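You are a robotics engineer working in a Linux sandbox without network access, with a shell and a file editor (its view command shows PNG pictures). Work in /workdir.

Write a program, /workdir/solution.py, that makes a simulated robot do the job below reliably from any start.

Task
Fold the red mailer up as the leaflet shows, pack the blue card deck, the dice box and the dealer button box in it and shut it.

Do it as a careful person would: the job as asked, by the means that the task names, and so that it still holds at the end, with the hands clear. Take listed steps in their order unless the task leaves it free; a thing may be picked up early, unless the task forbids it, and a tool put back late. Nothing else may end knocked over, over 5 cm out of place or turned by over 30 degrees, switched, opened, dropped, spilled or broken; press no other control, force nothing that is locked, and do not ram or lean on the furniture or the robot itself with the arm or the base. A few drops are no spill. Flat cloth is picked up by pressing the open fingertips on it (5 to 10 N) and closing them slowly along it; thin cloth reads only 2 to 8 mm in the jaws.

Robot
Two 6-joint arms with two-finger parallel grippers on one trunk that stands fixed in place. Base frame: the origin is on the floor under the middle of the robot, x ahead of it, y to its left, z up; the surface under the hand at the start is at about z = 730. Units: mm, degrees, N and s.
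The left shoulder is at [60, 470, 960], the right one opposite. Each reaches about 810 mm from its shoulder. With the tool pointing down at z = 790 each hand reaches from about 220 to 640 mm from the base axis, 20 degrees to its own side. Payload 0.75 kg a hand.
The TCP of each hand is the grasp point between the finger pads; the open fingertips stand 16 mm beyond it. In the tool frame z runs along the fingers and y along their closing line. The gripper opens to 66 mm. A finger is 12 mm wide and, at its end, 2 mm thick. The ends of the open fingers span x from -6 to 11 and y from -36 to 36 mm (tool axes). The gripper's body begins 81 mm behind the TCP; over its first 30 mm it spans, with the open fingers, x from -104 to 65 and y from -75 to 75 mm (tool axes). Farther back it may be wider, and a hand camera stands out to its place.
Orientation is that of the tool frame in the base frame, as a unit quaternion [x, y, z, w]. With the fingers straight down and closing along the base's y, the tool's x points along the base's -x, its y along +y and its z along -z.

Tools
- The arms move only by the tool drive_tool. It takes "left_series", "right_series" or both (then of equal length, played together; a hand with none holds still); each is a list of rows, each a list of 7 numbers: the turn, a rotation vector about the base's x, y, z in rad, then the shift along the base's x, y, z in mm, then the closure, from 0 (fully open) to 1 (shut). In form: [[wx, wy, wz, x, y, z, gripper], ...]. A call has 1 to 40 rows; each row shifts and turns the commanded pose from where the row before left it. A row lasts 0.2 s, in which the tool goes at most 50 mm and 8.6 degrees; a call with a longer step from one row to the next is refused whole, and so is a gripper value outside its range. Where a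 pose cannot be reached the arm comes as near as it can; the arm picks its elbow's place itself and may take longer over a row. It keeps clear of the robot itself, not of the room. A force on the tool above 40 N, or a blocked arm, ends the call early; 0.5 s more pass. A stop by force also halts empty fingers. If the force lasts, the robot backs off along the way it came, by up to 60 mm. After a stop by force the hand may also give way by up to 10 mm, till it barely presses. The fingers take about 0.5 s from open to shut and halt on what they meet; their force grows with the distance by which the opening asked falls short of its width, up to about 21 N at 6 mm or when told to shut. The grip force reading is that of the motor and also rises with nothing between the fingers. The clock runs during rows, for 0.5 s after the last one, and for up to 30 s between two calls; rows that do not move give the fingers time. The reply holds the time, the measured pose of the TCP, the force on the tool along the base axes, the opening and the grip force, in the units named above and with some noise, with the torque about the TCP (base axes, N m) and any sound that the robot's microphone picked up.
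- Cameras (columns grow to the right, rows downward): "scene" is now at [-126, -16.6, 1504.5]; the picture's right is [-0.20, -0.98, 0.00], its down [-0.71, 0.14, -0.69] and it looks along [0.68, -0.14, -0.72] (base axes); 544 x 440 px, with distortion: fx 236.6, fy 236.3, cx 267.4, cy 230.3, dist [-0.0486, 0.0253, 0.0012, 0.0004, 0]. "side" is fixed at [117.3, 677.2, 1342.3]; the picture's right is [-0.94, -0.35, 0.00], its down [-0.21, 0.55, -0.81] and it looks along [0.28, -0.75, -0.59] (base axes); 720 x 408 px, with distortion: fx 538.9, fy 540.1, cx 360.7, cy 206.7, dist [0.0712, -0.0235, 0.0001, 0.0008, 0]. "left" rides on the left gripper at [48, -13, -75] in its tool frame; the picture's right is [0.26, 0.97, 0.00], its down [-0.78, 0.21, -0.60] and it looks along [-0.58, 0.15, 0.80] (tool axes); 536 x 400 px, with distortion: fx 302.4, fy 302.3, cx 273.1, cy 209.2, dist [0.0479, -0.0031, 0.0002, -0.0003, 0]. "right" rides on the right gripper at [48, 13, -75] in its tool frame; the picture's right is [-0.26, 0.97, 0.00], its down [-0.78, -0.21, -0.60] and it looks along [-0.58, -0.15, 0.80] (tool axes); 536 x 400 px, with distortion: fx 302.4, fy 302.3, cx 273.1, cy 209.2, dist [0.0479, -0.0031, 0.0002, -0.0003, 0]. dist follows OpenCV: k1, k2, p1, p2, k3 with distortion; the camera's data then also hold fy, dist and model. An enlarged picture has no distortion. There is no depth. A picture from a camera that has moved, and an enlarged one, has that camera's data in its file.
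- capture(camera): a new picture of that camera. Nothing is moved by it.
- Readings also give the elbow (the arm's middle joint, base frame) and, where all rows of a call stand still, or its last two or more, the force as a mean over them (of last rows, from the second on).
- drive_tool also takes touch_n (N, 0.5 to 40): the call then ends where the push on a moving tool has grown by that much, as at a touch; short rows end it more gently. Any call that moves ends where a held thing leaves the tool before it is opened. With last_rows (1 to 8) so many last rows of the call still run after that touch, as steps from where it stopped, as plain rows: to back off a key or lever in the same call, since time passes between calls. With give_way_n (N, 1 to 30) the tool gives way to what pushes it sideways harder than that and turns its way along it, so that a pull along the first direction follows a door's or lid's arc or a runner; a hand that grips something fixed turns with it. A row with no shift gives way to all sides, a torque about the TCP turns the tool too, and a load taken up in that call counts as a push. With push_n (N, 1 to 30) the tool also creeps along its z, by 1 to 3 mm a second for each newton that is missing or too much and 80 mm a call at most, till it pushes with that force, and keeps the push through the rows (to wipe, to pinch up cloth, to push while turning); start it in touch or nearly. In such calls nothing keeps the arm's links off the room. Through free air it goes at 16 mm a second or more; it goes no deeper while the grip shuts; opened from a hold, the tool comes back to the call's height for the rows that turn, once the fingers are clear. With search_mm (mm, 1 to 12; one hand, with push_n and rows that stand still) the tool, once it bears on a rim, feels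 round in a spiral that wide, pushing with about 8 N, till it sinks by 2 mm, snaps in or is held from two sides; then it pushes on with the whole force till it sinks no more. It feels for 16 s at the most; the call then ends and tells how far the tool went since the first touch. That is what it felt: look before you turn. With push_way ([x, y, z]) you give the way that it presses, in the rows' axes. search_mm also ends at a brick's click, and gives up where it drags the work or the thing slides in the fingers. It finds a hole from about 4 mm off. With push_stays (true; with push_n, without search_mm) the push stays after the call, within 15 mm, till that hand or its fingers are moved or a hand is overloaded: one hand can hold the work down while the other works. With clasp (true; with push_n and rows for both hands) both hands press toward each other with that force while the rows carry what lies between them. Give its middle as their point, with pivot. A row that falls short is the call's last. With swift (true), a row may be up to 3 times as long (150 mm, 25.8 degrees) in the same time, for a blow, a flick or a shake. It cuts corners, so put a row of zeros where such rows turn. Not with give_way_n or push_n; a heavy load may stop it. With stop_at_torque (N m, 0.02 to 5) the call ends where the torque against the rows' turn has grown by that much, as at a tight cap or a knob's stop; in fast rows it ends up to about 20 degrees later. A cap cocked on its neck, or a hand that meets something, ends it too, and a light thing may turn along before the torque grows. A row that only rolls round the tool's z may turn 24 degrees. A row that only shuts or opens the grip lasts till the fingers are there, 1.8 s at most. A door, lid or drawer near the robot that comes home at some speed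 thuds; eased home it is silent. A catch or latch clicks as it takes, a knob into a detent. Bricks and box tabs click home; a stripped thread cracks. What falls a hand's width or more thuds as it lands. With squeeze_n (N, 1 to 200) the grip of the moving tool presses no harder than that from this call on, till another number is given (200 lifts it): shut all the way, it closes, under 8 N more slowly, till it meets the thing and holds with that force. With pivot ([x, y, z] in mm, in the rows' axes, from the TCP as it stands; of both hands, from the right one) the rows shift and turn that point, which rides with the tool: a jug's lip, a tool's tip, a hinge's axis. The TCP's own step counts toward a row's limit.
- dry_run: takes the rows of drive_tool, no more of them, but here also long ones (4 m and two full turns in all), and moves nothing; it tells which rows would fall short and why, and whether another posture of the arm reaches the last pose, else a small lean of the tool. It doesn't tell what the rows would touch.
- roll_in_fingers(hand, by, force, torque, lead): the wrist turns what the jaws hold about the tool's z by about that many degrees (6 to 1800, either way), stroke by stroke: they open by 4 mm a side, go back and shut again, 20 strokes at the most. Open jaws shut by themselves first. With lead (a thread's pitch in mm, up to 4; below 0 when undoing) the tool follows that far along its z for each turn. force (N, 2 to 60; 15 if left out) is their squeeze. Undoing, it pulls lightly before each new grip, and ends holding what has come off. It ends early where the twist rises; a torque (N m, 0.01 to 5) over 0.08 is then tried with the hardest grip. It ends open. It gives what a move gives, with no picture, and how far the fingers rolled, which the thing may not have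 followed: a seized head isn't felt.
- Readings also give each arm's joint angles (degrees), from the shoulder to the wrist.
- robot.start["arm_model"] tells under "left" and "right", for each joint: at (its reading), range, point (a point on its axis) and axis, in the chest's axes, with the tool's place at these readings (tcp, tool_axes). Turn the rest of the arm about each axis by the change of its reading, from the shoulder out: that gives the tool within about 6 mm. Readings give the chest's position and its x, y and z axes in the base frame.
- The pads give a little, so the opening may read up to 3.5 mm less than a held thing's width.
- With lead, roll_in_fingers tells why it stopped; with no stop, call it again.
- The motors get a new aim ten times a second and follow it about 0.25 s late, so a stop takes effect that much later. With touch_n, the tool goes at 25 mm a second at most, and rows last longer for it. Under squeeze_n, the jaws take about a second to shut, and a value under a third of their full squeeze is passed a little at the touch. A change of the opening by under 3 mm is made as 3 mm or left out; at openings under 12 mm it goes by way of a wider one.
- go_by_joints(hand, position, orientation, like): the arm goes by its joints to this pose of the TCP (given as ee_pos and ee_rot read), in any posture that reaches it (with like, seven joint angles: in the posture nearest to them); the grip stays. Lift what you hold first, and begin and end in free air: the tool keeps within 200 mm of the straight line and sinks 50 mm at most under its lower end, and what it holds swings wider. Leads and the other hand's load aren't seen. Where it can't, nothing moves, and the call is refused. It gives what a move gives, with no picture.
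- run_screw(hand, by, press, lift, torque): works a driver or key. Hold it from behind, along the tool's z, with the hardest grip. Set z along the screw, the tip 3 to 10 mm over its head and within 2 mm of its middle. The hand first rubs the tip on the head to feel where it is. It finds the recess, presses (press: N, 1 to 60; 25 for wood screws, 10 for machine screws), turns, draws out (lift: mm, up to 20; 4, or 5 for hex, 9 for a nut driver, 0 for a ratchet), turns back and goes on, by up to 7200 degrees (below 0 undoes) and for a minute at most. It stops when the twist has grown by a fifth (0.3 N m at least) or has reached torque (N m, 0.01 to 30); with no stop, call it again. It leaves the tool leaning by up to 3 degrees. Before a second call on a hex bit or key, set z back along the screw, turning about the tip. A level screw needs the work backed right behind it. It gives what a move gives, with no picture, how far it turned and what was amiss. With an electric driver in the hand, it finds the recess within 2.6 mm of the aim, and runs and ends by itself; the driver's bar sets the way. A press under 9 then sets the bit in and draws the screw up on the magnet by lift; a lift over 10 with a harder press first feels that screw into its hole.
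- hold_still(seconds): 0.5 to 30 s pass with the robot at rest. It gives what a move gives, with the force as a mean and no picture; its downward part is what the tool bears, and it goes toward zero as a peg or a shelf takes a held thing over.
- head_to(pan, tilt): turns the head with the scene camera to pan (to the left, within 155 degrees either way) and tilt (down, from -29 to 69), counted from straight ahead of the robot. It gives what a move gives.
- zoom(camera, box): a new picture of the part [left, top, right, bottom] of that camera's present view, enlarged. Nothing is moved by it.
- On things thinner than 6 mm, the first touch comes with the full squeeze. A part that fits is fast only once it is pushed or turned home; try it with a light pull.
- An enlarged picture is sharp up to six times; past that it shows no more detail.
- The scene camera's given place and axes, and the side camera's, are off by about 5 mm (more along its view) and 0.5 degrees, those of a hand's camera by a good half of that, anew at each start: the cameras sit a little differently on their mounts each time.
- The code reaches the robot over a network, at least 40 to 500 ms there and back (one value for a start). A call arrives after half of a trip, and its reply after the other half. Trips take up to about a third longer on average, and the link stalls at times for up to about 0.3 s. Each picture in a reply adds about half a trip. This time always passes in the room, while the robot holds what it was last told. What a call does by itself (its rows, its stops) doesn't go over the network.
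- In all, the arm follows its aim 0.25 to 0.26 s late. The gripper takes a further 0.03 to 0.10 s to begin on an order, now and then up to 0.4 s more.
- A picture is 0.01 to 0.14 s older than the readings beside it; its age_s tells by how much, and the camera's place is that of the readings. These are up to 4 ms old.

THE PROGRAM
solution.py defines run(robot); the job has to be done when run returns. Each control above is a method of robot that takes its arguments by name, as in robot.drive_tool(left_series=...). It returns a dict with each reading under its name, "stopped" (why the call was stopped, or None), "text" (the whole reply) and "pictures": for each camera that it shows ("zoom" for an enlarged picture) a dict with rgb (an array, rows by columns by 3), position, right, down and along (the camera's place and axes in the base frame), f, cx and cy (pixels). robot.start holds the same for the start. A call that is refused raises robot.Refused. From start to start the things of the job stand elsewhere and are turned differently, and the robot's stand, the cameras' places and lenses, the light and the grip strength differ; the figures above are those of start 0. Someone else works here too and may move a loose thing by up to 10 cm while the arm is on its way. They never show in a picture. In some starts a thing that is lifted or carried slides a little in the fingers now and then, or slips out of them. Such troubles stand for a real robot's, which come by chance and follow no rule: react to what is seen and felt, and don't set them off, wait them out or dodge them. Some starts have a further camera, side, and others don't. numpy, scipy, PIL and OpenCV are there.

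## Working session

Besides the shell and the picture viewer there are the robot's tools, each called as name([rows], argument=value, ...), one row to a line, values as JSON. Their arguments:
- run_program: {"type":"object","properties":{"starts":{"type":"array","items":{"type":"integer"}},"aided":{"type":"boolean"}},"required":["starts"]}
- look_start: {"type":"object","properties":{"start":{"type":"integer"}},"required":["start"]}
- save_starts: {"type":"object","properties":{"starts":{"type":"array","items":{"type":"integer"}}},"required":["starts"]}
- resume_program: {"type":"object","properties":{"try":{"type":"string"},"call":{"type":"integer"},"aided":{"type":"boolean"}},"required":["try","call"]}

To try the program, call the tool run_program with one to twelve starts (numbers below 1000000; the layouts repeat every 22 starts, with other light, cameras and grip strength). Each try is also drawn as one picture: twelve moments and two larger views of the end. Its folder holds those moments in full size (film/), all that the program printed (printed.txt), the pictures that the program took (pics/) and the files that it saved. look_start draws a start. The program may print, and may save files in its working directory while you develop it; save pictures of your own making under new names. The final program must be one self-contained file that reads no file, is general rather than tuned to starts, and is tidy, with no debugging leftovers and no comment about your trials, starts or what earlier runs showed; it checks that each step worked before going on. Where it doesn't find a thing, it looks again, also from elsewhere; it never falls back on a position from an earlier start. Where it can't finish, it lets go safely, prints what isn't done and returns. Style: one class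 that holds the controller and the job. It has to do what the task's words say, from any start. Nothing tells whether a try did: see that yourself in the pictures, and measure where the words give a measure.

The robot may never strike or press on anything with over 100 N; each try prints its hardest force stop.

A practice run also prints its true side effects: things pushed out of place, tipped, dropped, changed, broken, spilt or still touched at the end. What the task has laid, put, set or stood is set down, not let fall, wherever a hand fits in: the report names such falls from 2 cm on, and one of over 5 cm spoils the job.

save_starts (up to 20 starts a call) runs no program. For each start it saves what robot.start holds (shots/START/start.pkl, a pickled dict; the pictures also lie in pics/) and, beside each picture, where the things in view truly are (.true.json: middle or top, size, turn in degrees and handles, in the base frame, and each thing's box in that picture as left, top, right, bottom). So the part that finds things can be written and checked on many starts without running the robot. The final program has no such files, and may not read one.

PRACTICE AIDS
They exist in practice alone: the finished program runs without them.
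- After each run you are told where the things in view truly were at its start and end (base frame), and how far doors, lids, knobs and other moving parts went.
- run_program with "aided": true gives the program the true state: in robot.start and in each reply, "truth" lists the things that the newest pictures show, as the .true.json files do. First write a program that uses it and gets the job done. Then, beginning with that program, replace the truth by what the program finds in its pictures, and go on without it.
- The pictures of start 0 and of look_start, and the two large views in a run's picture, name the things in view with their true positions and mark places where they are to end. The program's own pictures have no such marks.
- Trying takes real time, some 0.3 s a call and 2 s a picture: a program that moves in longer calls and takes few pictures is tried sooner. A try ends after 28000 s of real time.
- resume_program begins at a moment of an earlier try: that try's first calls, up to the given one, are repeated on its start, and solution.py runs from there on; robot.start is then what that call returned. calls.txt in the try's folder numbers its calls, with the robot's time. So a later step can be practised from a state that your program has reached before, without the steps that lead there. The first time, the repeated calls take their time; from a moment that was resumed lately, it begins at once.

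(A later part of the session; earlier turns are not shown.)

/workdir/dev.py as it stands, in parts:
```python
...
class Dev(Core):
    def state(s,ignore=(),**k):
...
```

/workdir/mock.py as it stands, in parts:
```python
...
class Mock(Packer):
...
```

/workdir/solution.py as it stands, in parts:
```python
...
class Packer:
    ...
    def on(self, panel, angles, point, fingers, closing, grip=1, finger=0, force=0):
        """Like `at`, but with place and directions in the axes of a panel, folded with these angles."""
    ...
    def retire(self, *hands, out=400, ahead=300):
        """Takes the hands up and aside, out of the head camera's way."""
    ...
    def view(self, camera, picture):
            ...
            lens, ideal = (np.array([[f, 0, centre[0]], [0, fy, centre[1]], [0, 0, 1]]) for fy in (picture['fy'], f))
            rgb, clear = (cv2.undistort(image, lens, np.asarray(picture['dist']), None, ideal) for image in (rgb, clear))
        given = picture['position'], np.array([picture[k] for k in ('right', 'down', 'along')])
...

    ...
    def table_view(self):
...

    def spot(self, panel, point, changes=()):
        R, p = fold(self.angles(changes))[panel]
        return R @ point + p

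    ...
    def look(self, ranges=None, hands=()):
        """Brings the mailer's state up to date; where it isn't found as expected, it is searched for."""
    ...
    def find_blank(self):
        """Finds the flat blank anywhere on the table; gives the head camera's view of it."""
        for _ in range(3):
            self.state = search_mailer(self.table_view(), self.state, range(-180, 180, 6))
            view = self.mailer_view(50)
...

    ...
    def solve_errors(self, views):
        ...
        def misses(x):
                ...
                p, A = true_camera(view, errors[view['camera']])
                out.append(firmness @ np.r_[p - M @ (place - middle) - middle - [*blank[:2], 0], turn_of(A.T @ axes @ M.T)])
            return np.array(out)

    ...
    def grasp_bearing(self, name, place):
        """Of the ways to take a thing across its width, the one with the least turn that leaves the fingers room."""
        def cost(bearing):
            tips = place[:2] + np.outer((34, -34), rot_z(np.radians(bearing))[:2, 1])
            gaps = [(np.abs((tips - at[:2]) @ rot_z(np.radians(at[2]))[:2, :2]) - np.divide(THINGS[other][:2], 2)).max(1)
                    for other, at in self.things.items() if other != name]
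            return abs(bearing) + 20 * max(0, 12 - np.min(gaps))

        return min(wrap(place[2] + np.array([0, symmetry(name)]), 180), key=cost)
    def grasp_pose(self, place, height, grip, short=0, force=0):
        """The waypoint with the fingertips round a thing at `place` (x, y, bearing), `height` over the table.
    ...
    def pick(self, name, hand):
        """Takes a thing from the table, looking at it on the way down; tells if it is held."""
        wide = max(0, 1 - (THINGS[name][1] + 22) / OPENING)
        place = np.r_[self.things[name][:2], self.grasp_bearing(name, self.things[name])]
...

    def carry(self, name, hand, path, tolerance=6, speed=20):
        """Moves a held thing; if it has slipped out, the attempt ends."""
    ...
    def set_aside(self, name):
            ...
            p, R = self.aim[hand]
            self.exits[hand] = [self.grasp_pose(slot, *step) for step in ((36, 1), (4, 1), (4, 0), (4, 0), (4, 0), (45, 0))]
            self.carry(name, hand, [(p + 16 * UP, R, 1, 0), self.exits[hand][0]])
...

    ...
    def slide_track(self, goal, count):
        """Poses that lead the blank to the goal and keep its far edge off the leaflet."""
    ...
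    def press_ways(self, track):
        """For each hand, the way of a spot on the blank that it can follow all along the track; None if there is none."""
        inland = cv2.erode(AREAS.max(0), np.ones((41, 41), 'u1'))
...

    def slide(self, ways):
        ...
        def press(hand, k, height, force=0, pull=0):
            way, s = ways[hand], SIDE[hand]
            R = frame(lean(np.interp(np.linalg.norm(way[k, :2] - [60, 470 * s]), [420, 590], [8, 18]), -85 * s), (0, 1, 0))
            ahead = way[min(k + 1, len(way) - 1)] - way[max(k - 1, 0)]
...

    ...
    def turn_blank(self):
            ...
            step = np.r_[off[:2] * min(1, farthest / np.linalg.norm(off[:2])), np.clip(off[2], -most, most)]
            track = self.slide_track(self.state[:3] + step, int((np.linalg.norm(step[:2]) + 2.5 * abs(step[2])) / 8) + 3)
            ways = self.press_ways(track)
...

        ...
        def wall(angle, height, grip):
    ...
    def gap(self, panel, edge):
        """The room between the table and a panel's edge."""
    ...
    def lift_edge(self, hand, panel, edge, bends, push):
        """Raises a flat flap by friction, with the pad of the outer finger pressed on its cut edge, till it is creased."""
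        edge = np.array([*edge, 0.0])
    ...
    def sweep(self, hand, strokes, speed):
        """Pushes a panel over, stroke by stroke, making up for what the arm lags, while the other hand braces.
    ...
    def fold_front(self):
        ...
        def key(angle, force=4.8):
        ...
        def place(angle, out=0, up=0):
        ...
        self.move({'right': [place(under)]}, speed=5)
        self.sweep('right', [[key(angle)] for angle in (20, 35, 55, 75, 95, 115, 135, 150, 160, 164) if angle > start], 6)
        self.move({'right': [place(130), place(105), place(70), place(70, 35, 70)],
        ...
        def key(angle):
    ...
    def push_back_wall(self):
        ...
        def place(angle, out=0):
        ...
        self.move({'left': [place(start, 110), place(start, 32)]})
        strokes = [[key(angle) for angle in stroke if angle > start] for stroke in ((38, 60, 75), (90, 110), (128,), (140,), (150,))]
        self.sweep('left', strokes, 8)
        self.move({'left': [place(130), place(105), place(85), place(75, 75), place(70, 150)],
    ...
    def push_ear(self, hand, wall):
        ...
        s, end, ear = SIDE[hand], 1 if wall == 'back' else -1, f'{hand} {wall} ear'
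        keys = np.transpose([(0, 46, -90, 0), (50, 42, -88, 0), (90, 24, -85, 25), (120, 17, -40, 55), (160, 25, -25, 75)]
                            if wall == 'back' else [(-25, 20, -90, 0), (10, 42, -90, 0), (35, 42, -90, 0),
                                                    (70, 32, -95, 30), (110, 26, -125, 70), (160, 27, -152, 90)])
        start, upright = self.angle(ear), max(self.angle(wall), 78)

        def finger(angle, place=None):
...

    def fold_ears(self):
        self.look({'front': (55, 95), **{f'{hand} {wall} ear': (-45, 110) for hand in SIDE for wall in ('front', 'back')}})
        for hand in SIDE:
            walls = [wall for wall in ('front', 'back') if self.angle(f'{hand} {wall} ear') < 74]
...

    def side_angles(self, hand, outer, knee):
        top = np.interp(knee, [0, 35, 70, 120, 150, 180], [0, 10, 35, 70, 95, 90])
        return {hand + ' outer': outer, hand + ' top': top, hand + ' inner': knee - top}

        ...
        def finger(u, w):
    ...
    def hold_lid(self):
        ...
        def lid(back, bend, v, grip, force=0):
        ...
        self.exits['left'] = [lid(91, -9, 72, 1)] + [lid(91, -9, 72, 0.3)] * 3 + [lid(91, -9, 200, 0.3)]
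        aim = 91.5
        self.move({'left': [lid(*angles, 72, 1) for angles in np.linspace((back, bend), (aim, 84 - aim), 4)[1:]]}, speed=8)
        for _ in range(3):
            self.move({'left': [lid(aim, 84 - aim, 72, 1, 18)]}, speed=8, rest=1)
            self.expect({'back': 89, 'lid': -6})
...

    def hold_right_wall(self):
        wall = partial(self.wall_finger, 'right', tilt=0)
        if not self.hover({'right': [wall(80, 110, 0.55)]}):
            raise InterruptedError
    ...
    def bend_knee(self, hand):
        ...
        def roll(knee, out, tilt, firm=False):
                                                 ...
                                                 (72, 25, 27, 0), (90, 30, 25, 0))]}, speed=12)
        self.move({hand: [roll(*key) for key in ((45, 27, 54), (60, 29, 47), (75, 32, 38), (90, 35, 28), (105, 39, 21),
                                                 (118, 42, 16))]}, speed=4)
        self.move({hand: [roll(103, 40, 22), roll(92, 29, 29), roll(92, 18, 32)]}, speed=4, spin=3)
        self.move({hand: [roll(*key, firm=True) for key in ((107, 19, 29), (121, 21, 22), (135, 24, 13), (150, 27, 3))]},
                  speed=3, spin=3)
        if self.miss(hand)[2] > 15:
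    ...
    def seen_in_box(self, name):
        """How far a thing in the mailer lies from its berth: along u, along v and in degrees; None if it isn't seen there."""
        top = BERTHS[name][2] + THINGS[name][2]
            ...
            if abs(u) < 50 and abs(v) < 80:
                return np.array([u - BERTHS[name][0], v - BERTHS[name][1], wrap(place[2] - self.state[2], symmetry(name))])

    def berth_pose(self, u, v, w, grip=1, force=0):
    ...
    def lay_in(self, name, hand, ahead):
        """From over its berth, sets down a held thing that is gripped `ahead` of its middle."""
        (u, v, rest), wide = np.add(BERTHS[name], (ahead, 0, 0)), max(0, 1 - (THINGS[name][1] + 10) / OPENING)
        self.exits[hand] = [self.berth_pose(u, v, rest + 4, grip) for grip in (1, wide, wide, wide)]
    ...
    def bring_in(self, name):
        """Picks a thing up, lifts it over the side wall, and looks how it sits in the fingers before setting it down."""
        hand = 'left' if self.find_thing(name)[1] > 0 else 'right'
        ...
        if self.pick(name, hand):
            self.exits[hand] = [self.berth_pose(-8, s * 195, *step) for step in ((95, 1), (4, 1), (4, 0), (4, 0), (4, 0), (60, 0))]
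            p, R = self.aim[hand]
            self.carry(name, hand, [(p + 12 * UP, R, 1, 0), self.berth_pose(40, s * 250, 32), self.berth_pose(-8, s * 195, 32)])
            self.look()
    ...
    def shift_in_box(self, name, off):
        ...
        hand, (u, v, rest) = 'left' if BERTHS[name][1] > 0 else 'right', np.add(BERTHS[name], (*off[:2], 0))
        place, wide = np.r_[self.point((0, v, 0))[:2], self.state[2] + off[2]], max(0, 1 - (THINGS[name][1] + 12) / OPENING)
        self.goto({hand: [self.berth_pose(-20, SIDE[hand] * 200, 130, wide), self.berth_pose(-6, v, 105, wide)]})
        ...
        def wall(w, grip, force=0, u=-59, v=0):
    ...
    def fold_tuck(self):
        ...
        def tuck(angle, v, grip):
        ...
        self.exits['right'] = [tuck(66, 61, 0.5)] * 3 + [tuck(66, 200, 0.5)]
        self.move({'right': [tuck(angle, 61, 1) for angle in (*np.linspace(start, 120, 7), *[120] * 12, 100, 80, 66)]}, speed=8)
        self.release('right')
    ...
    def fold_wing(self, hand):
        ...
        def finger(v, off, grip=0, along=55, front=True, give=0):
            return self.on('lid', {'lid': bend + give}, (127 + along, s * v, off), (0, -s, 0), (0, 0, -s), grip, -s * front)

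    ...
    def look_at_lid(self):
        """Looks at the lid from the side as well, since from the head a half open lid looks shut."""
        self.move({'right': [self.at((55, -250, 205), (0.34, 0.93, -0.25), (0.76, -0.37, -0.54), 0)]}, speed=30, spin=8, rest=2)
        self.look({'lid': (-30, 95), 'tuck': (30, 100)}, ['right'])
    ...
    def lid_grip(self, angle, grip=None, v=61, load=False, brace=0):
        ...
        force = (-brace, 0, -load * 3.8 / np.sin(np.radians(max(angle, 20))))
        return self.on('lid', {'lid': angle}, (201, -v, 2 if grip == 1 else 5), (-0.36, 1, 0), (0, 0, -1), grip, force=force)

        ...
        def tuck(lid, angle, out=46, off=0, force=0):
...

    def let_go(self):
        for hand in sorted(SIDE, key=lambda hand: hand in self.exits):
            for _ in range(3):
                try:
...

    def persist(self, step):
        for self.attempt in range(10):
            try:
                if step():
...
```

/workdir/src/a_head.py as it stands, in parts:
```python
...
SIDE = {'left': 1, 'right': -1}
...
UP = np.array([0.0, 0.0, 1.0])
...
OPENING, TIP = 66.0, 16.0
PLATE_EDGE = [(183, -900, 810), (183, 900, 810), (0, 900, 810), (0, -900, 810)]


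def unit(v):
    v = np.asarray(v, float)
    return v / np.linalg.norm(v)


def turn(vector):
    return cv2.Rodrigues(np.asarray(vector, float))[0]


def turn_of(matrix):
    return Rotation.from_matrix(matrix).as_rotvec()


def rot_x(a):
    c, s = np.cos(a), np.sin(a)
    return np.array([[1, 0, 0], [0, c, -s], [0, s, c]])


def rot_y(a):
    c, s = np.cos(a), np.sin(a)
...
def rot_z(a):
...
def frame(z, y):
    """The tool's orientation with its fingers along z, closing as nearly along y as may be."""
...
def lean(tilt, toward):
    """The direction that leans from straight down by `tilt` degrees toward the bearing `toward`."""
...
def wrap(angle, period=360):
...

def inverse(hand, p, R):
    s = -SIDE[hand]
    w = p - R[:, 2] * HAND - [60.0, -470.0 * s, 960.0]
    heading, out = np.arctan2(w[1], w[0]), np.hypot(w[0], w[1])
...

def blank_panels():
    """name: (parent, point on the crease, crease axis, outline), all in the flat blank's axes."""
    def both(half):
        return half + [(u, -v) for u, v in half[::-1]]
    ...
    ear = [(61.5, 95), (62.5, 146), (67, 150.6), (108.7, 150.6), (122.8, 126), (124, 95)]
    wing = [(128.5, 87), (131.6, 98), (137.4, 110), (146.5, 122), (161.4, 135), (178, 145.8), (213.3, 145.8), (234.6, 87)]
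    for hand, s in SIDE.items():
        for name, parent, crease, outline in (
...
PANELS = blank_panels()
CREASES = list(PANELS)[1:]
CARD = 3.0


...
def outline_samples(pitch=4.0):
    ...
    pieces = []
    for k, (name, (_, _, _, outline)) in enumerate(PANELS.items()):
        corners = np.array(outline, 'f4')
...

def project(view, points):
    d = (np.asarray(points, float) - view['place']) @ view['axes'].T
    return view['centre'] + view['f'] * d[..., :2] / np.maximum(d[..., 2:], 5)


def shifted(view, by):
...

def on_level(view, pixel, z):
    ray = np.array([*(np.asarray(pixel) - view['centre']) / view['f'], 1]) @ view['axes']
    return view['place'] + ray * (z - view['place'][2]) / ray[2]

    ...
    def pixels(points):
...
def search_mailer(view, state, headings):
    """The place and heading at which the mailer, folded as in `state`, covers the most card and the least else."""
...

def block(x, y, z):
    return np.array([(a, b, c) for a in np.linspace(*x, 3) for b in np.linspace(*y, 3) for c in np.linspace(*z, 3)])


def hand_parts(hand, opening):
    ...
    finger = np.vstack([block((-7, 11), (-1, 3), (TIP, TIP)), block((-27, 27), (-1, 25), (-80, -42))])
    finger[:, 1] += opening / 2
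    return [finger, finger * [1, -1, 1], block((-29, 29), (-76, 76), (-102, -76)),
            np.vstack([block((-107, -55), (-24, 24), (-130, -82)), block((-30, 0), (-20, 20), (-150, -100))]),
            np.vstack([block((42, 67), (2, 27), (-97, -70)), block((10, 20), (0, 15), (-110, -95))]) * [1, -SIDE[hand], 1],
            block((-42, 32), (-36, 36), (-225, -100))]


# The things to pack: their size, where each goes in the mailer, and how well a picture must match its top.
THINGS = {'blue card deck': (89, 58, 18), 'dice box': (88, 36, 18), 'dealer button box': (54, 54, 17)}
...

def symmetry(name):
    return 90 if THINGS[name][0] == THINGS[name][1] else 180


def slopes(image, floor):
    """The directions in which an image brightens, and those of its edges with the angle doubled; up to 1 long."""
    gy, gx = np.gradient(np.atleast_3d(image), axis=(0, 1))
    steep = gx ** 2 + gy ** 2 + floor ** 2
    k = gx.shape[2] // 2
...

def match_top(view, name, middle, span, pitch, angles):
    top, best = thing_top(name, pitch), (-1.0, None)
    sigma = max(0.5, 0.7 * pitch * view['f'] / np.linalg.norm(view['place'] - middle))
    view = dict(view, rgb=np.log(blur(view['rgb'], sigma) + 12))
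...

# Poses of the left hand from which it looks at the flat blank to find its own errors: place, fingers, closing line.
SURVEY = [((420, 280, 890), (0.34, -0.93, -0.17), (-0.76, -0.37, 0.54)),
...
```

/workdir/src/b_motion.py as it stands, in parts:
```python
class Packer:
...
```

```bash
cd /workdir && cp -r src old/src_072 && cat sub.py && cat mock.py
```

```text
import glob
def sub(a,b):
    hits=[p for p in glob.glob('/workdir/src/*.py') if a in open(p).read()]
    assert len(hits)==1 and open(hits[0]).read().count(a)==1,(hits,a)
    t=open(hits[0]).read(); open(hits[0],'w').write(t.replace(a,b))
def put(name,text):
    """replace the method/function `name` by text"""
    import re
    for p in glob.glob('/workdir/src/?_*.py'):
        t=open(p).read(); m=re.search(r'^( {0,4})def '+name+r'\(',t,re.M)
        if m:
            e=re.search(r'\n+(?=^ {0,%d}\S)|\n*\Z'%len(m[1]),t[m.end():],re.M); end=m.end()+e.start()
            open(p,'w').write(t[:m.start()]+text.strip('\n')+t[end:]); return
    raise KeyError(name)
"""Offline run of the plan with an ideal robot: reports joint margins and clearances. mock.py START [FIRST LAST [x y heading]]"""
import sys,pickle,glob,json,numpy as np,cv2
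from scipy.spatial import cKDTree
exec(compile(''.join(open(f).read() for f in sorted(glob.glob('/workdir/src/?_*.py'))),'solution.py','exec'))
np.set_printoptions(precision=0,suppress=True,linewidth=200)
def loft(secs,step=5):
    out=[]
    for a,b in zip(secs[:-1],secs[1:]):
        a,b=np.array(a,float),np.array(b,float)
        for t in np.linspace(0,1,int(abs(b[0]-a[0])/step)+2):
            z,x0,x1,y0,y1=a+(b-a)*t; xs=np.linspace(x0,x1,int((x1-x0)/step)+2); ys=np.linspace(y0,y1,int((y1-y0)/step)+2)
            out+=[(x,y,z) for x in xs for y in ys if t in(0,1) or x in(x0,x1) or y in(y0,y1)]
    return np.array(out)
FING=loft([(16,-5,7,0,2),(-42,-27,27,0,24),(-78,-22,22,0,24)],4)
PARTS={'rail':loft([(-78,-26,26,-75,75),(-97,-26,26,-75,75)],6),'d405':loft([(-88,-104,-62,-21,21),(-125,-100,-55,-21,21)],6),'wrist':loft([(-97,-55,22,-25,25),(-150,-30,22,-25,25),(-225,-25,25,-30,30)],8)}
CAM=loft([(-72,44,65,4,26),(-95,44,65,4,26)],6); PARTS['cam']=CAM
def cloud(g,h):
    o=33*(1-g); return dict(PARTS,cam=CAM*[1,-SIDE[h],1],fP=FING+[0,o,0],fM=FING*[1,-1,1]-[0,o,0])
MAPS={}
for n,(_,_,_,o) in PANELS.items():
    m=np.ones((700,700),'u1'); cv2.fillPoly(m,[np.round(np.array(o)[:,::-1]+350).astype('i4')],0); MAPS[n]=cv2.distanceTransform(m,cv2.DIST_L2,5)
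LIM=np.array([[-175,175],[-104,70],[2,178],[-175,175],[-105,126],[-175,175]])
class Rob:
    class Refused(Exception): pass
    def head_to(s,**k): pass
class Mock(Packer):
    def __init__(s,start):
        r=Rob(); r.start=pickle.load(open(f'/workdir/shots/{start}/start.pkl','rb')); super().__init__(r); s.now=dict(r.start,text='',stopped=None)
        T={t['name']:t for f in glob.glob(f'/workdir/shots/{start}/pics/*.true.json') for t in json.load(open(f))['things']}
        s.state[:3]=*T['red mailer']['centre'][:2],wrap(T['red mailer']['yaw']+90)
        s.things={n:np.array([*T[n]['centre'][:2],T[n]['yaw']+90*('deck' in n)]) for n in THINGS}; s.q={h:s.joints(h) for h in SIDE}; s.held=None; s.quiet=False; s.rowsum=0
    def note(s,k,v,lim):
        if v<lim: s.acc[k]=min(s.acc.get(k,1e9),v)
    def move(s,paths,speed=25,spin=6,rest=0,**o):
        steps={h:s.steps(h,p,speed,spin) for h,p in paths.items()}; s.acc={}; n=max(map(len,steps.values())); s.rowsum+=n+rest+4
        turns,shifts=placed_panels(s.state)
        for i in range(n):
            for h,st in steps.items():
                p,R,g,f=st[min(i,len(st)-1)]; s.aim[h]=p,R; s.grip[h]=g; s.press[h]=f
                q=inverse(h,p,R); d=np.degrees(q); s.note(h[0]+':jump',-np.abs(np.degrees(q-s.q[h])).max(),-25); s.q[h]=s.wish[h]=q
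                s.note(h[0]+':q5',abs(d[4]),20); s.note(h[0]+':bend',d[2]-11.3,30)
                for j in range(6): s.note(f'{h[0]}:lim{j+1}',min(d[j]-LIM[j,0],LIM[j,1]-d[j]),6)
                s.now[h+'_joint angles']=list(np.insert(d,2,0)); s.now[h+'_gripper_width']=max(3,66*(1-g))
            W={h:{k:P@s.aim[h][1].T+s.aim[h][0] for k,P in cloud(s.grip[h],h).items()} for h in SIDE}
            if np.linalg.norm(s.aim['left'][0]-s.aim['right'][0])<330:
                s.note('hands',cKDTree(np.vstack(list(W['left'].values()))[::2]).query(np.vstack(list(W['right'].values()))[::3],distance_upper_bound=50)[0].min(),18)
                if '-h' in sys.argv:
                    for a in W['left']:
                        for b in W['right']: s.note(f'{a}~{b}',cKDTree(W['left'][a]).query(W['right'][b],distance_upper_bound=50)[0].min(),30)
            for h in steps:
                for k,P in W[h].items():
                    if k!='cam': s.note(f'{h[0]}:{k}-plate',np.hypot(np.maximum(P[:,0]-180,0),np.maximum(P[:,2]-835,0)).min(),10)
                    s.note(f'{h[0]}:{k}-leaflet',(625+(P[:,2]-730)*.25-P[:,0]+np.maximum(np.abs(P[:,1]+50)-300,0)).min(),10)
                    s.note(f'{h[0]}:{k}-table',P[:,2].min()-730,8 if k in PARTS else -4)
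                    if P[:,2].min()<1000:
                        for name,R,p in zip(PANELS,turns,shifts):
                            if k not in PARTS and (not FINGERS or abs(R[2,2]-1)<1e-3 and p[2]<733): continue
                            X=(P-p)@R; ij=np.clip(np.round(X[:,:2]+350).astype(int),0,699)
                            s.note(f'{h[0]}:{k}-{name}',np.hypot(MAPS[name][ij[:,0],ij[:,1]],X[:,2]).min()-1.5,6)
        f=sys._getframe(1); f=[g for g in (f,f.f_back,f.f_back.f_back) if g.f_code.co_name not in ("goto","hover")][0]
        if s.acc and not s.quiet: print(f'  {f.f_code.co_name}:{f.f_lineno}',' '.join(h[0]+str(np.degrees(s.q[h]).round().astype(int).tolist()).replace(' ','') for h in steps),' '.join(f'{k}={v:.0f}' for k,v in s.acc.items()))
        if s.held and s.grip[s.held[0]]>.9: p,R=s.aim[s.held[0]]; s.things[s.held[1]]=np.r_[(p+R[:,2]*16)[:2],np.degrees(np.arctan2(R[1,1],R[0,1]))-90]
        else: s.held=None
        return True
    def learn(s,h): pass
    def look(s,*a,**k): pass
    def follow(s): pass
    def capture(s,c): return dict(place=0,axes=0,f=0,centre=0,clear=np.ones((2,2)))
    def mailer_view(s,*a): return {}
    def find_blank(s): return 0
    def note_leaflet(s): pass
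    def sighting(s,v): s.n=getattr(s,'n',-1)+1; return [{'camera':(['scene']+['left']*7+['right']*7)[s.n]}]
    def solve_errors(s,a): return True
    def find_thing(s,n): return s.things[n]
    def seen_in_box(s,n): return np.zeros(3) if np.abs(s.local([*s.things[n][:2],730])[:2]).max()<60 else None
    def latch_side(s,h): super().latch_side(h); s.clicks=2
    def press_lid(s):
        super().press_lid(); s.expect({'lid':90})
    def holds(s,h,n): s.held=h,n; return True
def fit_mailer(v,state,*a): return state,0,0,100,1
def match_thing(v,name,m,*a): return np.r_[m[:2]-[AHEAD*(m[2]>800),0],job.things[name][2]]
import os; AHEAD=float(os.environ.get('AHEAD',0))
FINGERS='-f' in sys.argv
if __name__=='__main__':
    a=[float(x) for x in sys.argv[1:] if x not in ('-f','-h')]; job=Mock(int(a[0])); first,last=(int(a[1]),int(a[2])) if len(a)>1 else (0,99)
    for k,(name,step) in list(enumerate(job.plan()))[:last]:
        job.quiet=k<first
        if k==first and len(a)>3: job.state[:3]=a[3:6]
        if not job.quiet: print('==',k,name,job.state[:3],'t',job.rowsum//5)
        job.persist(step)
    print('== end',job.state[:3],'t',job.rowsum//5)
```

```bash
cd /workdir && cat > x/trace.py <<'E'
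"""hash of all waypoints the mock plan asks for"""
import sys,hashlib; sys.argv=['m']; sys.path.insert(0,'/workdir')
import mock,numpy as np
H=hashlib.md5(); N=[0]
def move(s,paths,speed=25,spin=6,rest=0,**o):
    for h,p in paths.items():
        st=s.steps(h,p,speed,spin)
        for a in st: H.update((np.round(np.r_[a[0],a[1].ravel(),a[2],a[3],rest],4)+0.0).tobytes()); N[0]+=1
        p,R,g,f=st[-1]; s.aim[h]=p,R; s.grip[h]=g; s.press[h]=f; s.wish[h]=q=mock.inverse(h,p,R)
        s.now[h+'_joint angles']=list(np.insert(np.degrees(q),2,0)); s.now[h+'_gripper_width']=max(3,66*(1-g))
    if s.held and s.grip[s.held[0]]>.9: p,R=s.aim[s.held[0]]; s.things[s.held[1]]=np.r_[(p+R[:,2]*16)[:2],np.degrees(np.arctan2(R[1,1],R[0,1]))-90]
    else: s.held=None
mock.Mock.move=move
for start in (0,3,7):
    mock.job=job=mock.Mock(start)
    for name,step in job.plan(): job.persist(step)
    job.slant=21; job.things['dice box']=np.array([360.,-20,10]); job.shift_in_box('dice box',np.array([5.,14,10]))
    print(start,N[0],H.hexdigest())
E
python x/trace.py
```

```text
0 3917 6b41c36034aa7cfa6320fa9db69de9f9
3 7837 623ea1a33692c31762ebb5279c9d89dd
7 11911 5f22d7482ba49c5e2efc83768b866b0e
```

```bash
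cd /workdir && python - <<'E'
from sub import *
# ---- constants to the top
t=open('src/a_head.py').read()
i=t.index("# Poses of the left hand from which"); tail=t[i:]; t=t[:i].rstrip('\n')+'\n'
a=t.index("# The things to pack:"); b=t.index("def symmetry"); things=t[a:b].strip('\n'); t=t[:a]+t[b:]
t=t.replace("CREASES = list(PANELS)[1:]\nCARD = 3.0\n","CREASES = list(PANELS)[1:]\n")
t=t.replace("PLATE_EDGE = [(183, -900, 810), (183, 900, 810), (0, 900, 810), (0, -900, 810)]\n",
'''PLATE_EDGE = [(183, -900, 810), (183, 900, 810), (0, 900, 810), (0, -900, 810)]

# Poses of the left hand from which it looks at the flat blank to find its own errors: place, fingers, closing line.
SURVEY = [((420, 280, 890), (0.34, -0.93, -0.17), (-0.76, -0.37, 0.54)),
          ((400, 130, 890), (-0.66, -0.38, -0.64), (-0.44, 0.89, -0.08)),
          ((280, 30, 905), (0.06, -0.07, -1.0), (-0.17, 0.98, -0.08)),
          ((380, 80, 890), (0.54, 0.45, -0.71), (0.64, -0.77, 0.0)),
          ((440, 100, 925), (0.06, -0.07, -1.0), (0.17, -0.98, 0.08)),
          ((320, 180, 915), (0.0, -0.5, -0.87), (0.77, 0.56, -0.32)),
          ((310, 270, 890), (-0.17, -0.97, -0.17), (-0.56, 0.24, -0.79))]

# How large the errors of arms and cameras may be, and the passes of a fit from afar: blur and reach in pixels.
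ARM_SPREAD = np.r_[np.radians([2] * 6), np.radians([0.01, 0.15, 0.15, 0.4, 0.4, 0.4]), 2, 2, 2]
CAMERA_SPREAD = {'hand': np.repeat([2.5, np.radians(0.35)], 3), 'scene': np.repeat([6, np.radians(0.6)], 3)}
FIRST_PASSES = [(6, 48), (4, 28), (2, 12), (1, 6), (1, 4)]

# The card's thickness, the x that it must stay short of to spare the leaflet, and the two poses it is worked in.
CARD = 3.0
FAR_LIMIT = 606
CROSSWISE, SQUARE = np.array([355.0, -10.0, 89.0]), np.array([358.0, 0.0, 0.0])

'''+things+'\n')
t=t.replace("\n\ndef unit(v):","\n\n# ---- Geometry and the arm's model\n\ndef unit(v):")
t=t.replace("\n\ndef blank_panels():","\n\n# ---- The mailer's model\n\ndef blank_panels():")
t=t.replace("\n\ndef project(view","\n\n# ---- Finding the mailer in pictures\n\ndef project(view")
t=t.replace("\n\ndef symmetry(name)","\n\n# ---- Finding the things in pictures\n\ndef symmetry(name)")
open('src/a_head.py','w').write(t)

sub('''    wing = [(128.5, 87), (131.6, 98), (137.4, 110), (146.5, 122), (161.4, 135), (178, 145.8), (213.3, 145.8), (234.6, 87)]''',
'''    wing = [(128.5, 87), (131.6, 98), (137.4, 110), (146.5, 122), (161.4, 135), (178, 145.8), (213.3, 145.8),
            (234.6, 87)]''')
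sub('''    finger[:, 1] += opening / 2
    return [finger, finger * [1, -1, 1], block((-29, 29), (-76, 76), (-102, -76)),
            np.vstack([block((-107, -55), (-24, 24), (-130, -82)), block((-30, 0), (-20, 20), (-150, -100))]),
            np.vstack([block((42, 67), (2, 27), (-97, -70)), block((10, 20), (0, 15), (-110, -95))]) * [1, -SIDE[hand], 1],
            block((-42, 32), (-36, 36), (-225, -100))]''',
'''    finger[:, 1] += opening / 2
    rail, wrist = block((-29, 29), (-76, 76), (-102, -76)), block((-42, 32), (-36, 36), (-225, -100))
    mount = np.vstack([block((-107, -55), (-24, 24), (-130, -82)), block((-30, 0), (-20, 20), (-150, -100))])
    camera = np.vstack([block((42, 67), (2, 27), (-97, -70)), block((10, 20), (0, 15), (-110, -95))])
    return [finger, finger * [1, -1, 1], rail, mount, camera * [1, -SIDE[hand], 1], wrist]''')
sub("for k, (name, (_, _, _, outline)) in enumerate(PANELS.items()):","for k, (_, _, _, outline) in enumerate(PANELS.values()):")
sub('''def inverse(hand, p, R):
''','''def inverse(hand, p, R):
    """The joint angles that bring the TCP to p with the orientation R, elbow up."""
''')
sub('''def on_level(view, pixel, z):
''','''def on_level(view, pixel, z):
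    """The point at the height z that a pixel shows."""
''')
sub('''def block(x, y, z):
''','''def block(x, y, z):
    """Points that span the box with these three ranges."""
''')
sub('''def match_top(view, name, middle, span, pitch, angles):
''','''def match_top(view, name, middle, span, pitch, angles):
    """The best likeness of a thing's top in the view among these bearings, with its x, y and bearing."""
''')
sub('''def symmetry(name):
    return 90 if THINGS[name][0] == THINGS[name][1] else 180
''','''def symmetry(name):
    return 90 if THINGS[name][0] == THINGS[name][1] else 180


def closure_round(name, room):
    """The closure that leaves the fingers `room` wider than a thing."""
    return max(0, 1 - (THINGS[name][1] + room) / OPENING)
''')
# ---- c_see
sub('''            rgb, clear = (cv2.undistort(image, lens, np.asarray(picture['dist']), None, ideal) for image in (rgb, clear))''',
'''            dist = np.asarray(picture['dist'])
            rgb, clear = (cv2.undistort(image, lens, dist, None, ideal) for image in (rgb, clear))''')
sub('''                out.append(firmness @ np.r_[p - M @ (place - middle) - middle - [*blank[:2], 0], turn_of(A.T @ axes @ M.T)])''',
'''                shift = p - M @ (place - middle) - middle - [*blank[:2], 0]
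                out.append(firmness @ np.r_[shift, turn_of(A.T @ axes @ M.T)])''')
sub('''    def spot(self, panel, point, changes=()):
''','''    def spot(self, panel, point, changes=()):
        """Where a point of the flat blank lies in the mailer's axes, with these creases changed."""
''')
sub('''        for _ in range(3):
            self.state = search_mailer(self.table_view(), self.state, range(-180, 180, 6))''',
'''        for out, ahead in ((500, 230), (450, 400), (400, 300)):
            self.state = search_mailer(self.table_view(), self.state, range(-180, 180, 6))''')
sub('''                return view
        raise RuntimeError('the flat mailer is not found')''','''                return view
            self.retire(*SIDE, out=out, ahead=ahead)
        raise RuntimeError('the flat mailer is not found')''')
# ---- d_job
sub('''        def cost(bearing):
            tips = place[:2] + np.outer((34, -34), rot_z(np.radians(bearing))[:2, 1])
            gaps = [(np.abs((tips - at[:2]) @ rot_z(np.radians(at[2]))[:2, :2]) - np.divide(THINGS[other][:2], 2)).max(1)
                    for other, at in self.things.items() if other != name]
            return abs(bearing) + 20 * max(0, 12 - np.min(gaps))
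''','''        def gap(tips, other):
            at = self.things[other]
            off = np.abs((tips - at[:2]) @ rot_z(np.radians(at[2]))[:2, :2])
            return (off - np.divide(THINGS[other][:2], 2)).max(1).min()

        def cost(bearing):
            tips = place[:2] + np.outer((34, -34), rot_z(np.radians(bearing))[:2, 1])
            return abs(bearing) + 20 * max(0, 12 - min(gap(tips, other) for other in self.things if other != name))
''')
sub("wide = max(0, 1 - (THINGS[name][1] + 22) / OPENING)","wide = closure_round(name, 22)")
sub('''            self.exits[hand] = [self.grasp_pose(slot, *step) for step in ((36, 1), (4, 1), (4, 0), (4, 0), (4, 0), (45, 0))]''',
'''            self.exits[hand] = [self.grasp_pose(slot, *step) for step in ((36, 1), (4, 1), *[(4, 0)] * 3, (45, 0))]''')
sub('''"""For each hand, the way of a spot on the blank that it can follow all along the track; None if there is none."""''',
'''"""For each hand, the way of a spot on the blank that it can follow all along the track, or None."""''')
sub('''            R = frame(lean(np.interp(np.linalg.norm(way[k, :2] - [60, 470 * s]), [420, 590], [8, 18]), -85 * s), (0, 1, 0))''',
'''            tilt = np.interp(np.linalg.norm(way[k, :2] - [60, 470 * s]), [420, 590], [8, 18])
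            R = frame(lean(tilt, -85 * s), (0, 1, 0))''')
sub('''            track = self.slide_track(self.state[:3] + step, int((np.linalg.norm(step[:2]) + 2.5 * abs(step[2])) / 8) + 3)''',
'''            count = int((np.linalg.norm(step[:2]) + 2.5 * abs(step[2])) / 8) + 3
            track = self.slide_track(self.state[:3] + step, count)''')
# ---- e_fold
sub('''"""Raises a flat flap by friction, with the pad of the outer finger pressed on its cut edge, till it is creased."""''',
'''"""Raises a flat flap till it is creased, by the friction of the outer finger's pad on its cut edge."""''')
sub('''        self.sweep('right', [[key(angle)] for angle in (20, 35, 55, 75, 95, 115, 135, 150, 160, 164) if angle > start], 6)''',
'''        strokes = [[key(angle)] for angle in (20, 35, 55, 75, 95, 115, 135, 150, 160, 164) if angle > start]
        self.sweep('right', strokes, 6)''')
sub('''        strokes = [[key(angle) for angle in stroke if angle > start] for stroke in ((38, 60, 75), (90, 110), (128,), (140,), (150,))]
        self.sweep('left', strokes, 8)''',
'''        self.sweep('left', [[key(angle) for angle in stroke if angle > start]
                            for stroke in ((38, 60, 75), (90, 110), (128,), (140,), (150,))], 8)''')
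sub('''        keys = np.transpose([(0, 46, -90, 0), (50, 42, -88, 0), (90, 24, -85, 25), (120, 17, -40, 55), (160, 25, -25, 75)]
                            if wall == 'back' else [(-25, 20, -90, 0), (10, 42, -90, 0), (35, 42, -90, 0),
                                                    (70, 32, -95, 30), (110, 26, -125, 70), (160, 27, -152, 90)])
''','''        keys = np.transpose(EAR_SWEEP[wall])
''')
sub('''# The things to pack: their size''','''# The tool's tilt, the bearing of that tilt and its roll, by the angle of the ear that it pushes.
EAR_SWEEP = {'front': [(-25, 20, -90, 0), (10, 42, -90, 0), (35, 42, -90, 0), (70, 32, -95, 30), (110, 26, -125, 70),
                       (160, 27, -152, 90)],
             'back': [(0, 46, -90, 0), (50, 42, -88, 0), (90, 24, -85, 25), (120, 17, -40, 55), (160, 25, -25, 75)]}

# The things to pack: their size''')
sub('''    def fold_ears(self):
        self.look({'front': (55, 95), **{f'{hand} {wall} ear': (-45, 110) for hand in SIDE for wall in ('front', 'back')}})''',
'''    def fold_ears(self):
        """Folds the four ears in, one side at a time, while the other hand pins the floor."""
        self.look({'front': (55, 95), **{f'{h} {wall} ear': (-45, 110) for h in SIDE for wall in ('front', 'back')}})''')
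# ---- f_walls
sub('''        aim = 91.5
        self.move({'left': [lid(*angles, 72, 1) for angles in np.linspace((back, bend), (aim, 84 - aim), 4)[1:]]}, speed=8)
''','''        aim = 91.5
        rise = np.linspace((back, bend), (aim, 84 - aim), 4)[1:]
        self.move({'left': [lid(*angles, 72, 1) for angles in rise]}, speed=8)
''')
sub('''        self.move({hand: [roll(*key, firm=True) for key in ((107, 19, 29), (121, 21, 22), (135, 24, 13), (150, 27, 3))]},
                  speed=3, spin=3)''','''        second = (107, 19, 29), (121, 21, 22), (135, 24, 13), (150, 27, 3)
        self.move({hand: [roll(*key, firm=True) for key in second]}, speed=3, spin=3)''')
sub('''        self.move({hand: [roll(*key) for key in ((45, 27, 54), (60, 29, 47), (75, 32, 38), (90, 35, 28), (105, 39, 21),
                                                 (118, 42, 16))]}, speed=4)''',
'''        first = (45, 27, 54), (60, 29, 47), (75, 32, 38), (90, 35, 28), (105, 39, 21), (118, 42, 16)
        self.move({hand: [roll(*key) for key in first]}, speed=4)''')
sub('''"""How far a thing in the mailer lies from its berth: along u, along v and in degrees; None if it isn't seen there."""''',
'''"""How far a thing lies from its berth: along u, along v and in degrees; None if it isn't seen in the box."""''')
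sub('''                return np.array([u - BERTHS[name][0], v - BERTHS[name][1], wrap(place[2] - self.state[2], symmetry(name))])''',
'''                return np.r_[np.subtract((u, v), BERTHS[name][:2]), wrap(place[2] - self.state[2], symmetry(name))]''')
sub('''"""Picks a thing up, lifts it over the side wall, and looks how it sits in the fingers before setting it down."""''',
'''"""Picks a thing up, lifts it over the side wall, looks how it sits in the fingers and sets it down."""''')
sub('''            self.exits[hand] = [self.berth_pose(-8, s * 195, *step) for step in ((95, 1), (4, 1), (4, 0), (4, 0), (4, 0), (60, 0))]
            p, R = self.aim[hand]
            self.carry(name, hand, [(p + 12 * UP, R, 1, 0), self.berth_pose(40, s * 250, 32), self.berth_pose(-8, s * 195, 32)])''',
'''            beside = partial(self.berth_pose, -8, s * 195)
            self.exits[hand] = [beside(*step) for step in ((95, 1), (4, 1), *[(4, 0)] * 3, (60, 0))]
            p, R = self.aim[hand]
            self.carry(name, hand, [(p + 12 * UP, R, 1, 0), self.berth_pose(40, s * 250, 32), beside(32)])''')
sub("max(0, 1 - (THINGS[name][1] + 10) / OPENING)","closure_round(name, 10)")
sub("max(0, 1 - (THINGS[name][1] + 12) / OPENING)","closure_round(name, 12)")
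sub('''        self.move({'right': [tuck(angle, 61, 1) for angle in (*np.linspace(start, 120, 7), *[120] * 12, 100, 80, 66)]}, speed=8)''',
'''        roll = *np.linspace(start, 120, 7), *[120] * 12, 100, 80, 66
        self.move({'right': [tuck(angle, 61, 1) for angle in roll]}, speed=8)''')
sub('''            return self.on('lid', {'lid': bend + give}, (127 + along, s * v, off), (0, -s, 0), (0, 0, -s), grip, -s * front)''',
'''            point = 127 + along, s * v, off
            return self.on('lid', {'lid': bend + give}, point, (0, -s, 0), (0, 0, -s), grip, -s * front)''')
sub('''        self.move({'right': [self.at((55, -250, 205), (0.34, 0.93, -0.25), (0.76, -0.37, -0.54), 0)]}, speed=30, spin=8, rest=2)''',
'''        beside = self.at((55, -250, 205), (0.34, 0.93, -0.25), (0.76, -0.37, -0.54), 0)
        self.move({'right': [beside]}, speed=30, spin=8, rest=2)''')
sub('''        return self.on('lid', {'lid': angle}, (201, -v, 2 if grip == 1 else 5), (-0.36, 1, 0), (0, 0, -1), grip, force=force)''',
'''        point = 201, -v, 2 if grip == 1 else 5
        return self.on('lid', {'lid': angle}, point, (-0.36, 1, 0), (0, 0, -1), grip, force=force)''')
sub('''    def side_angles(self, hand, outer, knee):
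''','''    def side_angles(self, hand, outer, knee):
        """A side wall's three creases, with the bend `knee` shared between its top and its inner wall."""
''')
sub('''    def hold_right_wall(self):
''','''    def hold_right_wall(self):
        """The right hand pinches the finished right wall and presses the mailer down."""
''')
sub('''    def let_go(self):
''','''    def let_go(self):
        """Takes both hands off the work, last of all one that holds it."""
''')
sub('''    def persist(self, step):
''','''    def persist(self, step):
        """Repeats a step till it finds itself done; after a stop, the hands let go first."""
''')
E
python mk.py final; awk 'length>120{print FILENAME":"FNR":"$0}' solution.py; python x/trace.py; sed -n 1,62p solution.py
```

```text
0 3917 6b41c36034aa7cfa6320fa9db69de9f9
3 7837 623ea1a33692c31762ebb5279c9d89dd
7 11911 5f22d7482ba49c5e2efc83768b866b0e
"""Folds the red mailer, packs the three things into it and shuts it.

Lengths are in mm, forces in N. The mailer's own axes have their origin under the middle of its floor:
u runs toward the lid, v to the left and w up. A waypoint is (position, orientation, closure, force).
"""
from contextlib import suppress
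from functools import partial

import cv2
import numpy as np
from scipy.ndimage import map_coordinates
from scipy.optimize import least_squares
from scipy.spatial.transform import Rotation

SIDE = {'left': 1, 'right': -1}
OTHER = {'left': 'right', 'right': 'left'}
TABLE = 730.0
UP = np.array([0.0, 0.0, 1.0])

# The arm: link lengths, and per joint its friction band, its sag under weight and its give under a push.
UPPER, UPPER_BEND, FORE, HAND = np.hypot(300, 60), np.arctan2(60, 300), 300.0, 199.75
PLAY = np.radians([0.29, 0.63, 0.38, 0.12, 0.12, 0.27])
SAG = np.radians([0, 0.21, 0.15, 1.1, 0.3, 0])
GIVE = 1 / np.array([100.0, 265, 300, 100, 80, 20])
OPENING, TIP = 66.0, 16.0
PLATE_EDGE = [(183, -900, 810), (183, 900, 810), (0, 900, 810), (0, -900, 810)]

# Poses of the left hand from which it looks at the flat blank to find its own errors: place, fingers, closing line.
SURVEY = [((420, 280, 890), (0.34, -0.93, -0.17), (-0.76, -0.37, 0.54)),
          ((400, 130, 890), (-0.66, -0.38, -0.64), (-0.44, 0.89, -0.08)),
          ((280, 30, 905), (0.06, -0.07, -1.0), (-0.17, 0.98, -0.08)),
          ((380, 80, 890), (0.54, 0.45, -0.71), (0.64, -0.77, 0.0)),
          ((440, 100, 925), (0.06, -0.07, -1.0), (0.17, -0.98, 0.08)),
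          ((320, 180, 915), (0.0, -0.5, -0.87), (0.77, 0.56, -0.32)),
          ((310, 270, 890), (-0.17, -0.97, -0.17), (-0.56, 0.24, -0.79))]

# How large the errors of arms and cameras may be, and the passes of a fit from afar: blur and reach in pixels.
ARM_SPREAD = np.r_[np.radians([2] * 6), np.radians([0.01, 0.15, 0.15, 0.4, 0.4, 0.4]), 2, 2, 2]
CAMERA_SPREAD = {'hand': np.repeat([2.5, np.radians(0.35)], 3), 'scene': np.repeat([6, np.radians(0.6)], 3)}
FIRST_PASSES = [(6, 48), (4, 28), (2, 12), (1, 6), (1, 4)]

# The card's thickness, the x that it must stay short of to spare the leaflet, and the two poses it is worked in.
CARD = 3.0
FAR_LIMIT = 606
CROSSWISE, SQUARE = np.array([355.0, -10.0, 89.0]), np.array([358.0, 0.0, 0.0])

# The tool's tilt, the bearing of that tilt and its roll, by the angle of the ear that it pushes.
EAR_SWEEP = {'front': [(-25, 20, -90, 0), (10, 42, -90, 0), (35, 42, -90, 0), (70, 32, -95, 30), (110, 26, -125, 70),
                       (160, 27, -152, 90)],
             'back': [(0, 46, -90, 0), (50, 42, -88, 0), (90, 24, -85, 25), (120, 17, -40, 55), (160, 25, -25, 75)]}

# The things to pack: their size, where each goes in the mailer, and how well a picture must match its top.
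THINGS = {'blue card deck': (89, 58, 18), 'dice box': (88, 36, 18), 'dealer button box': (54, 54, 17)}
BERTHS = {'blue card deck': (0, 28, 3), 'dice box': (0, -38, 3), 'dealer button box': (0, 28, 21)}
LIKENESS = {'blue card deck': 0.45, 'dice box': 0.52, 'dealer button box': 0.57}


# ---- Geometry and the arm's model

def unit(v):
    v = np.asarray(v, float)
    return v / np.linalg.norm(v)
```

```bash
cd /workdir; cp -r src old/src_073; python mk.py dev
```

```text
(no output)
```

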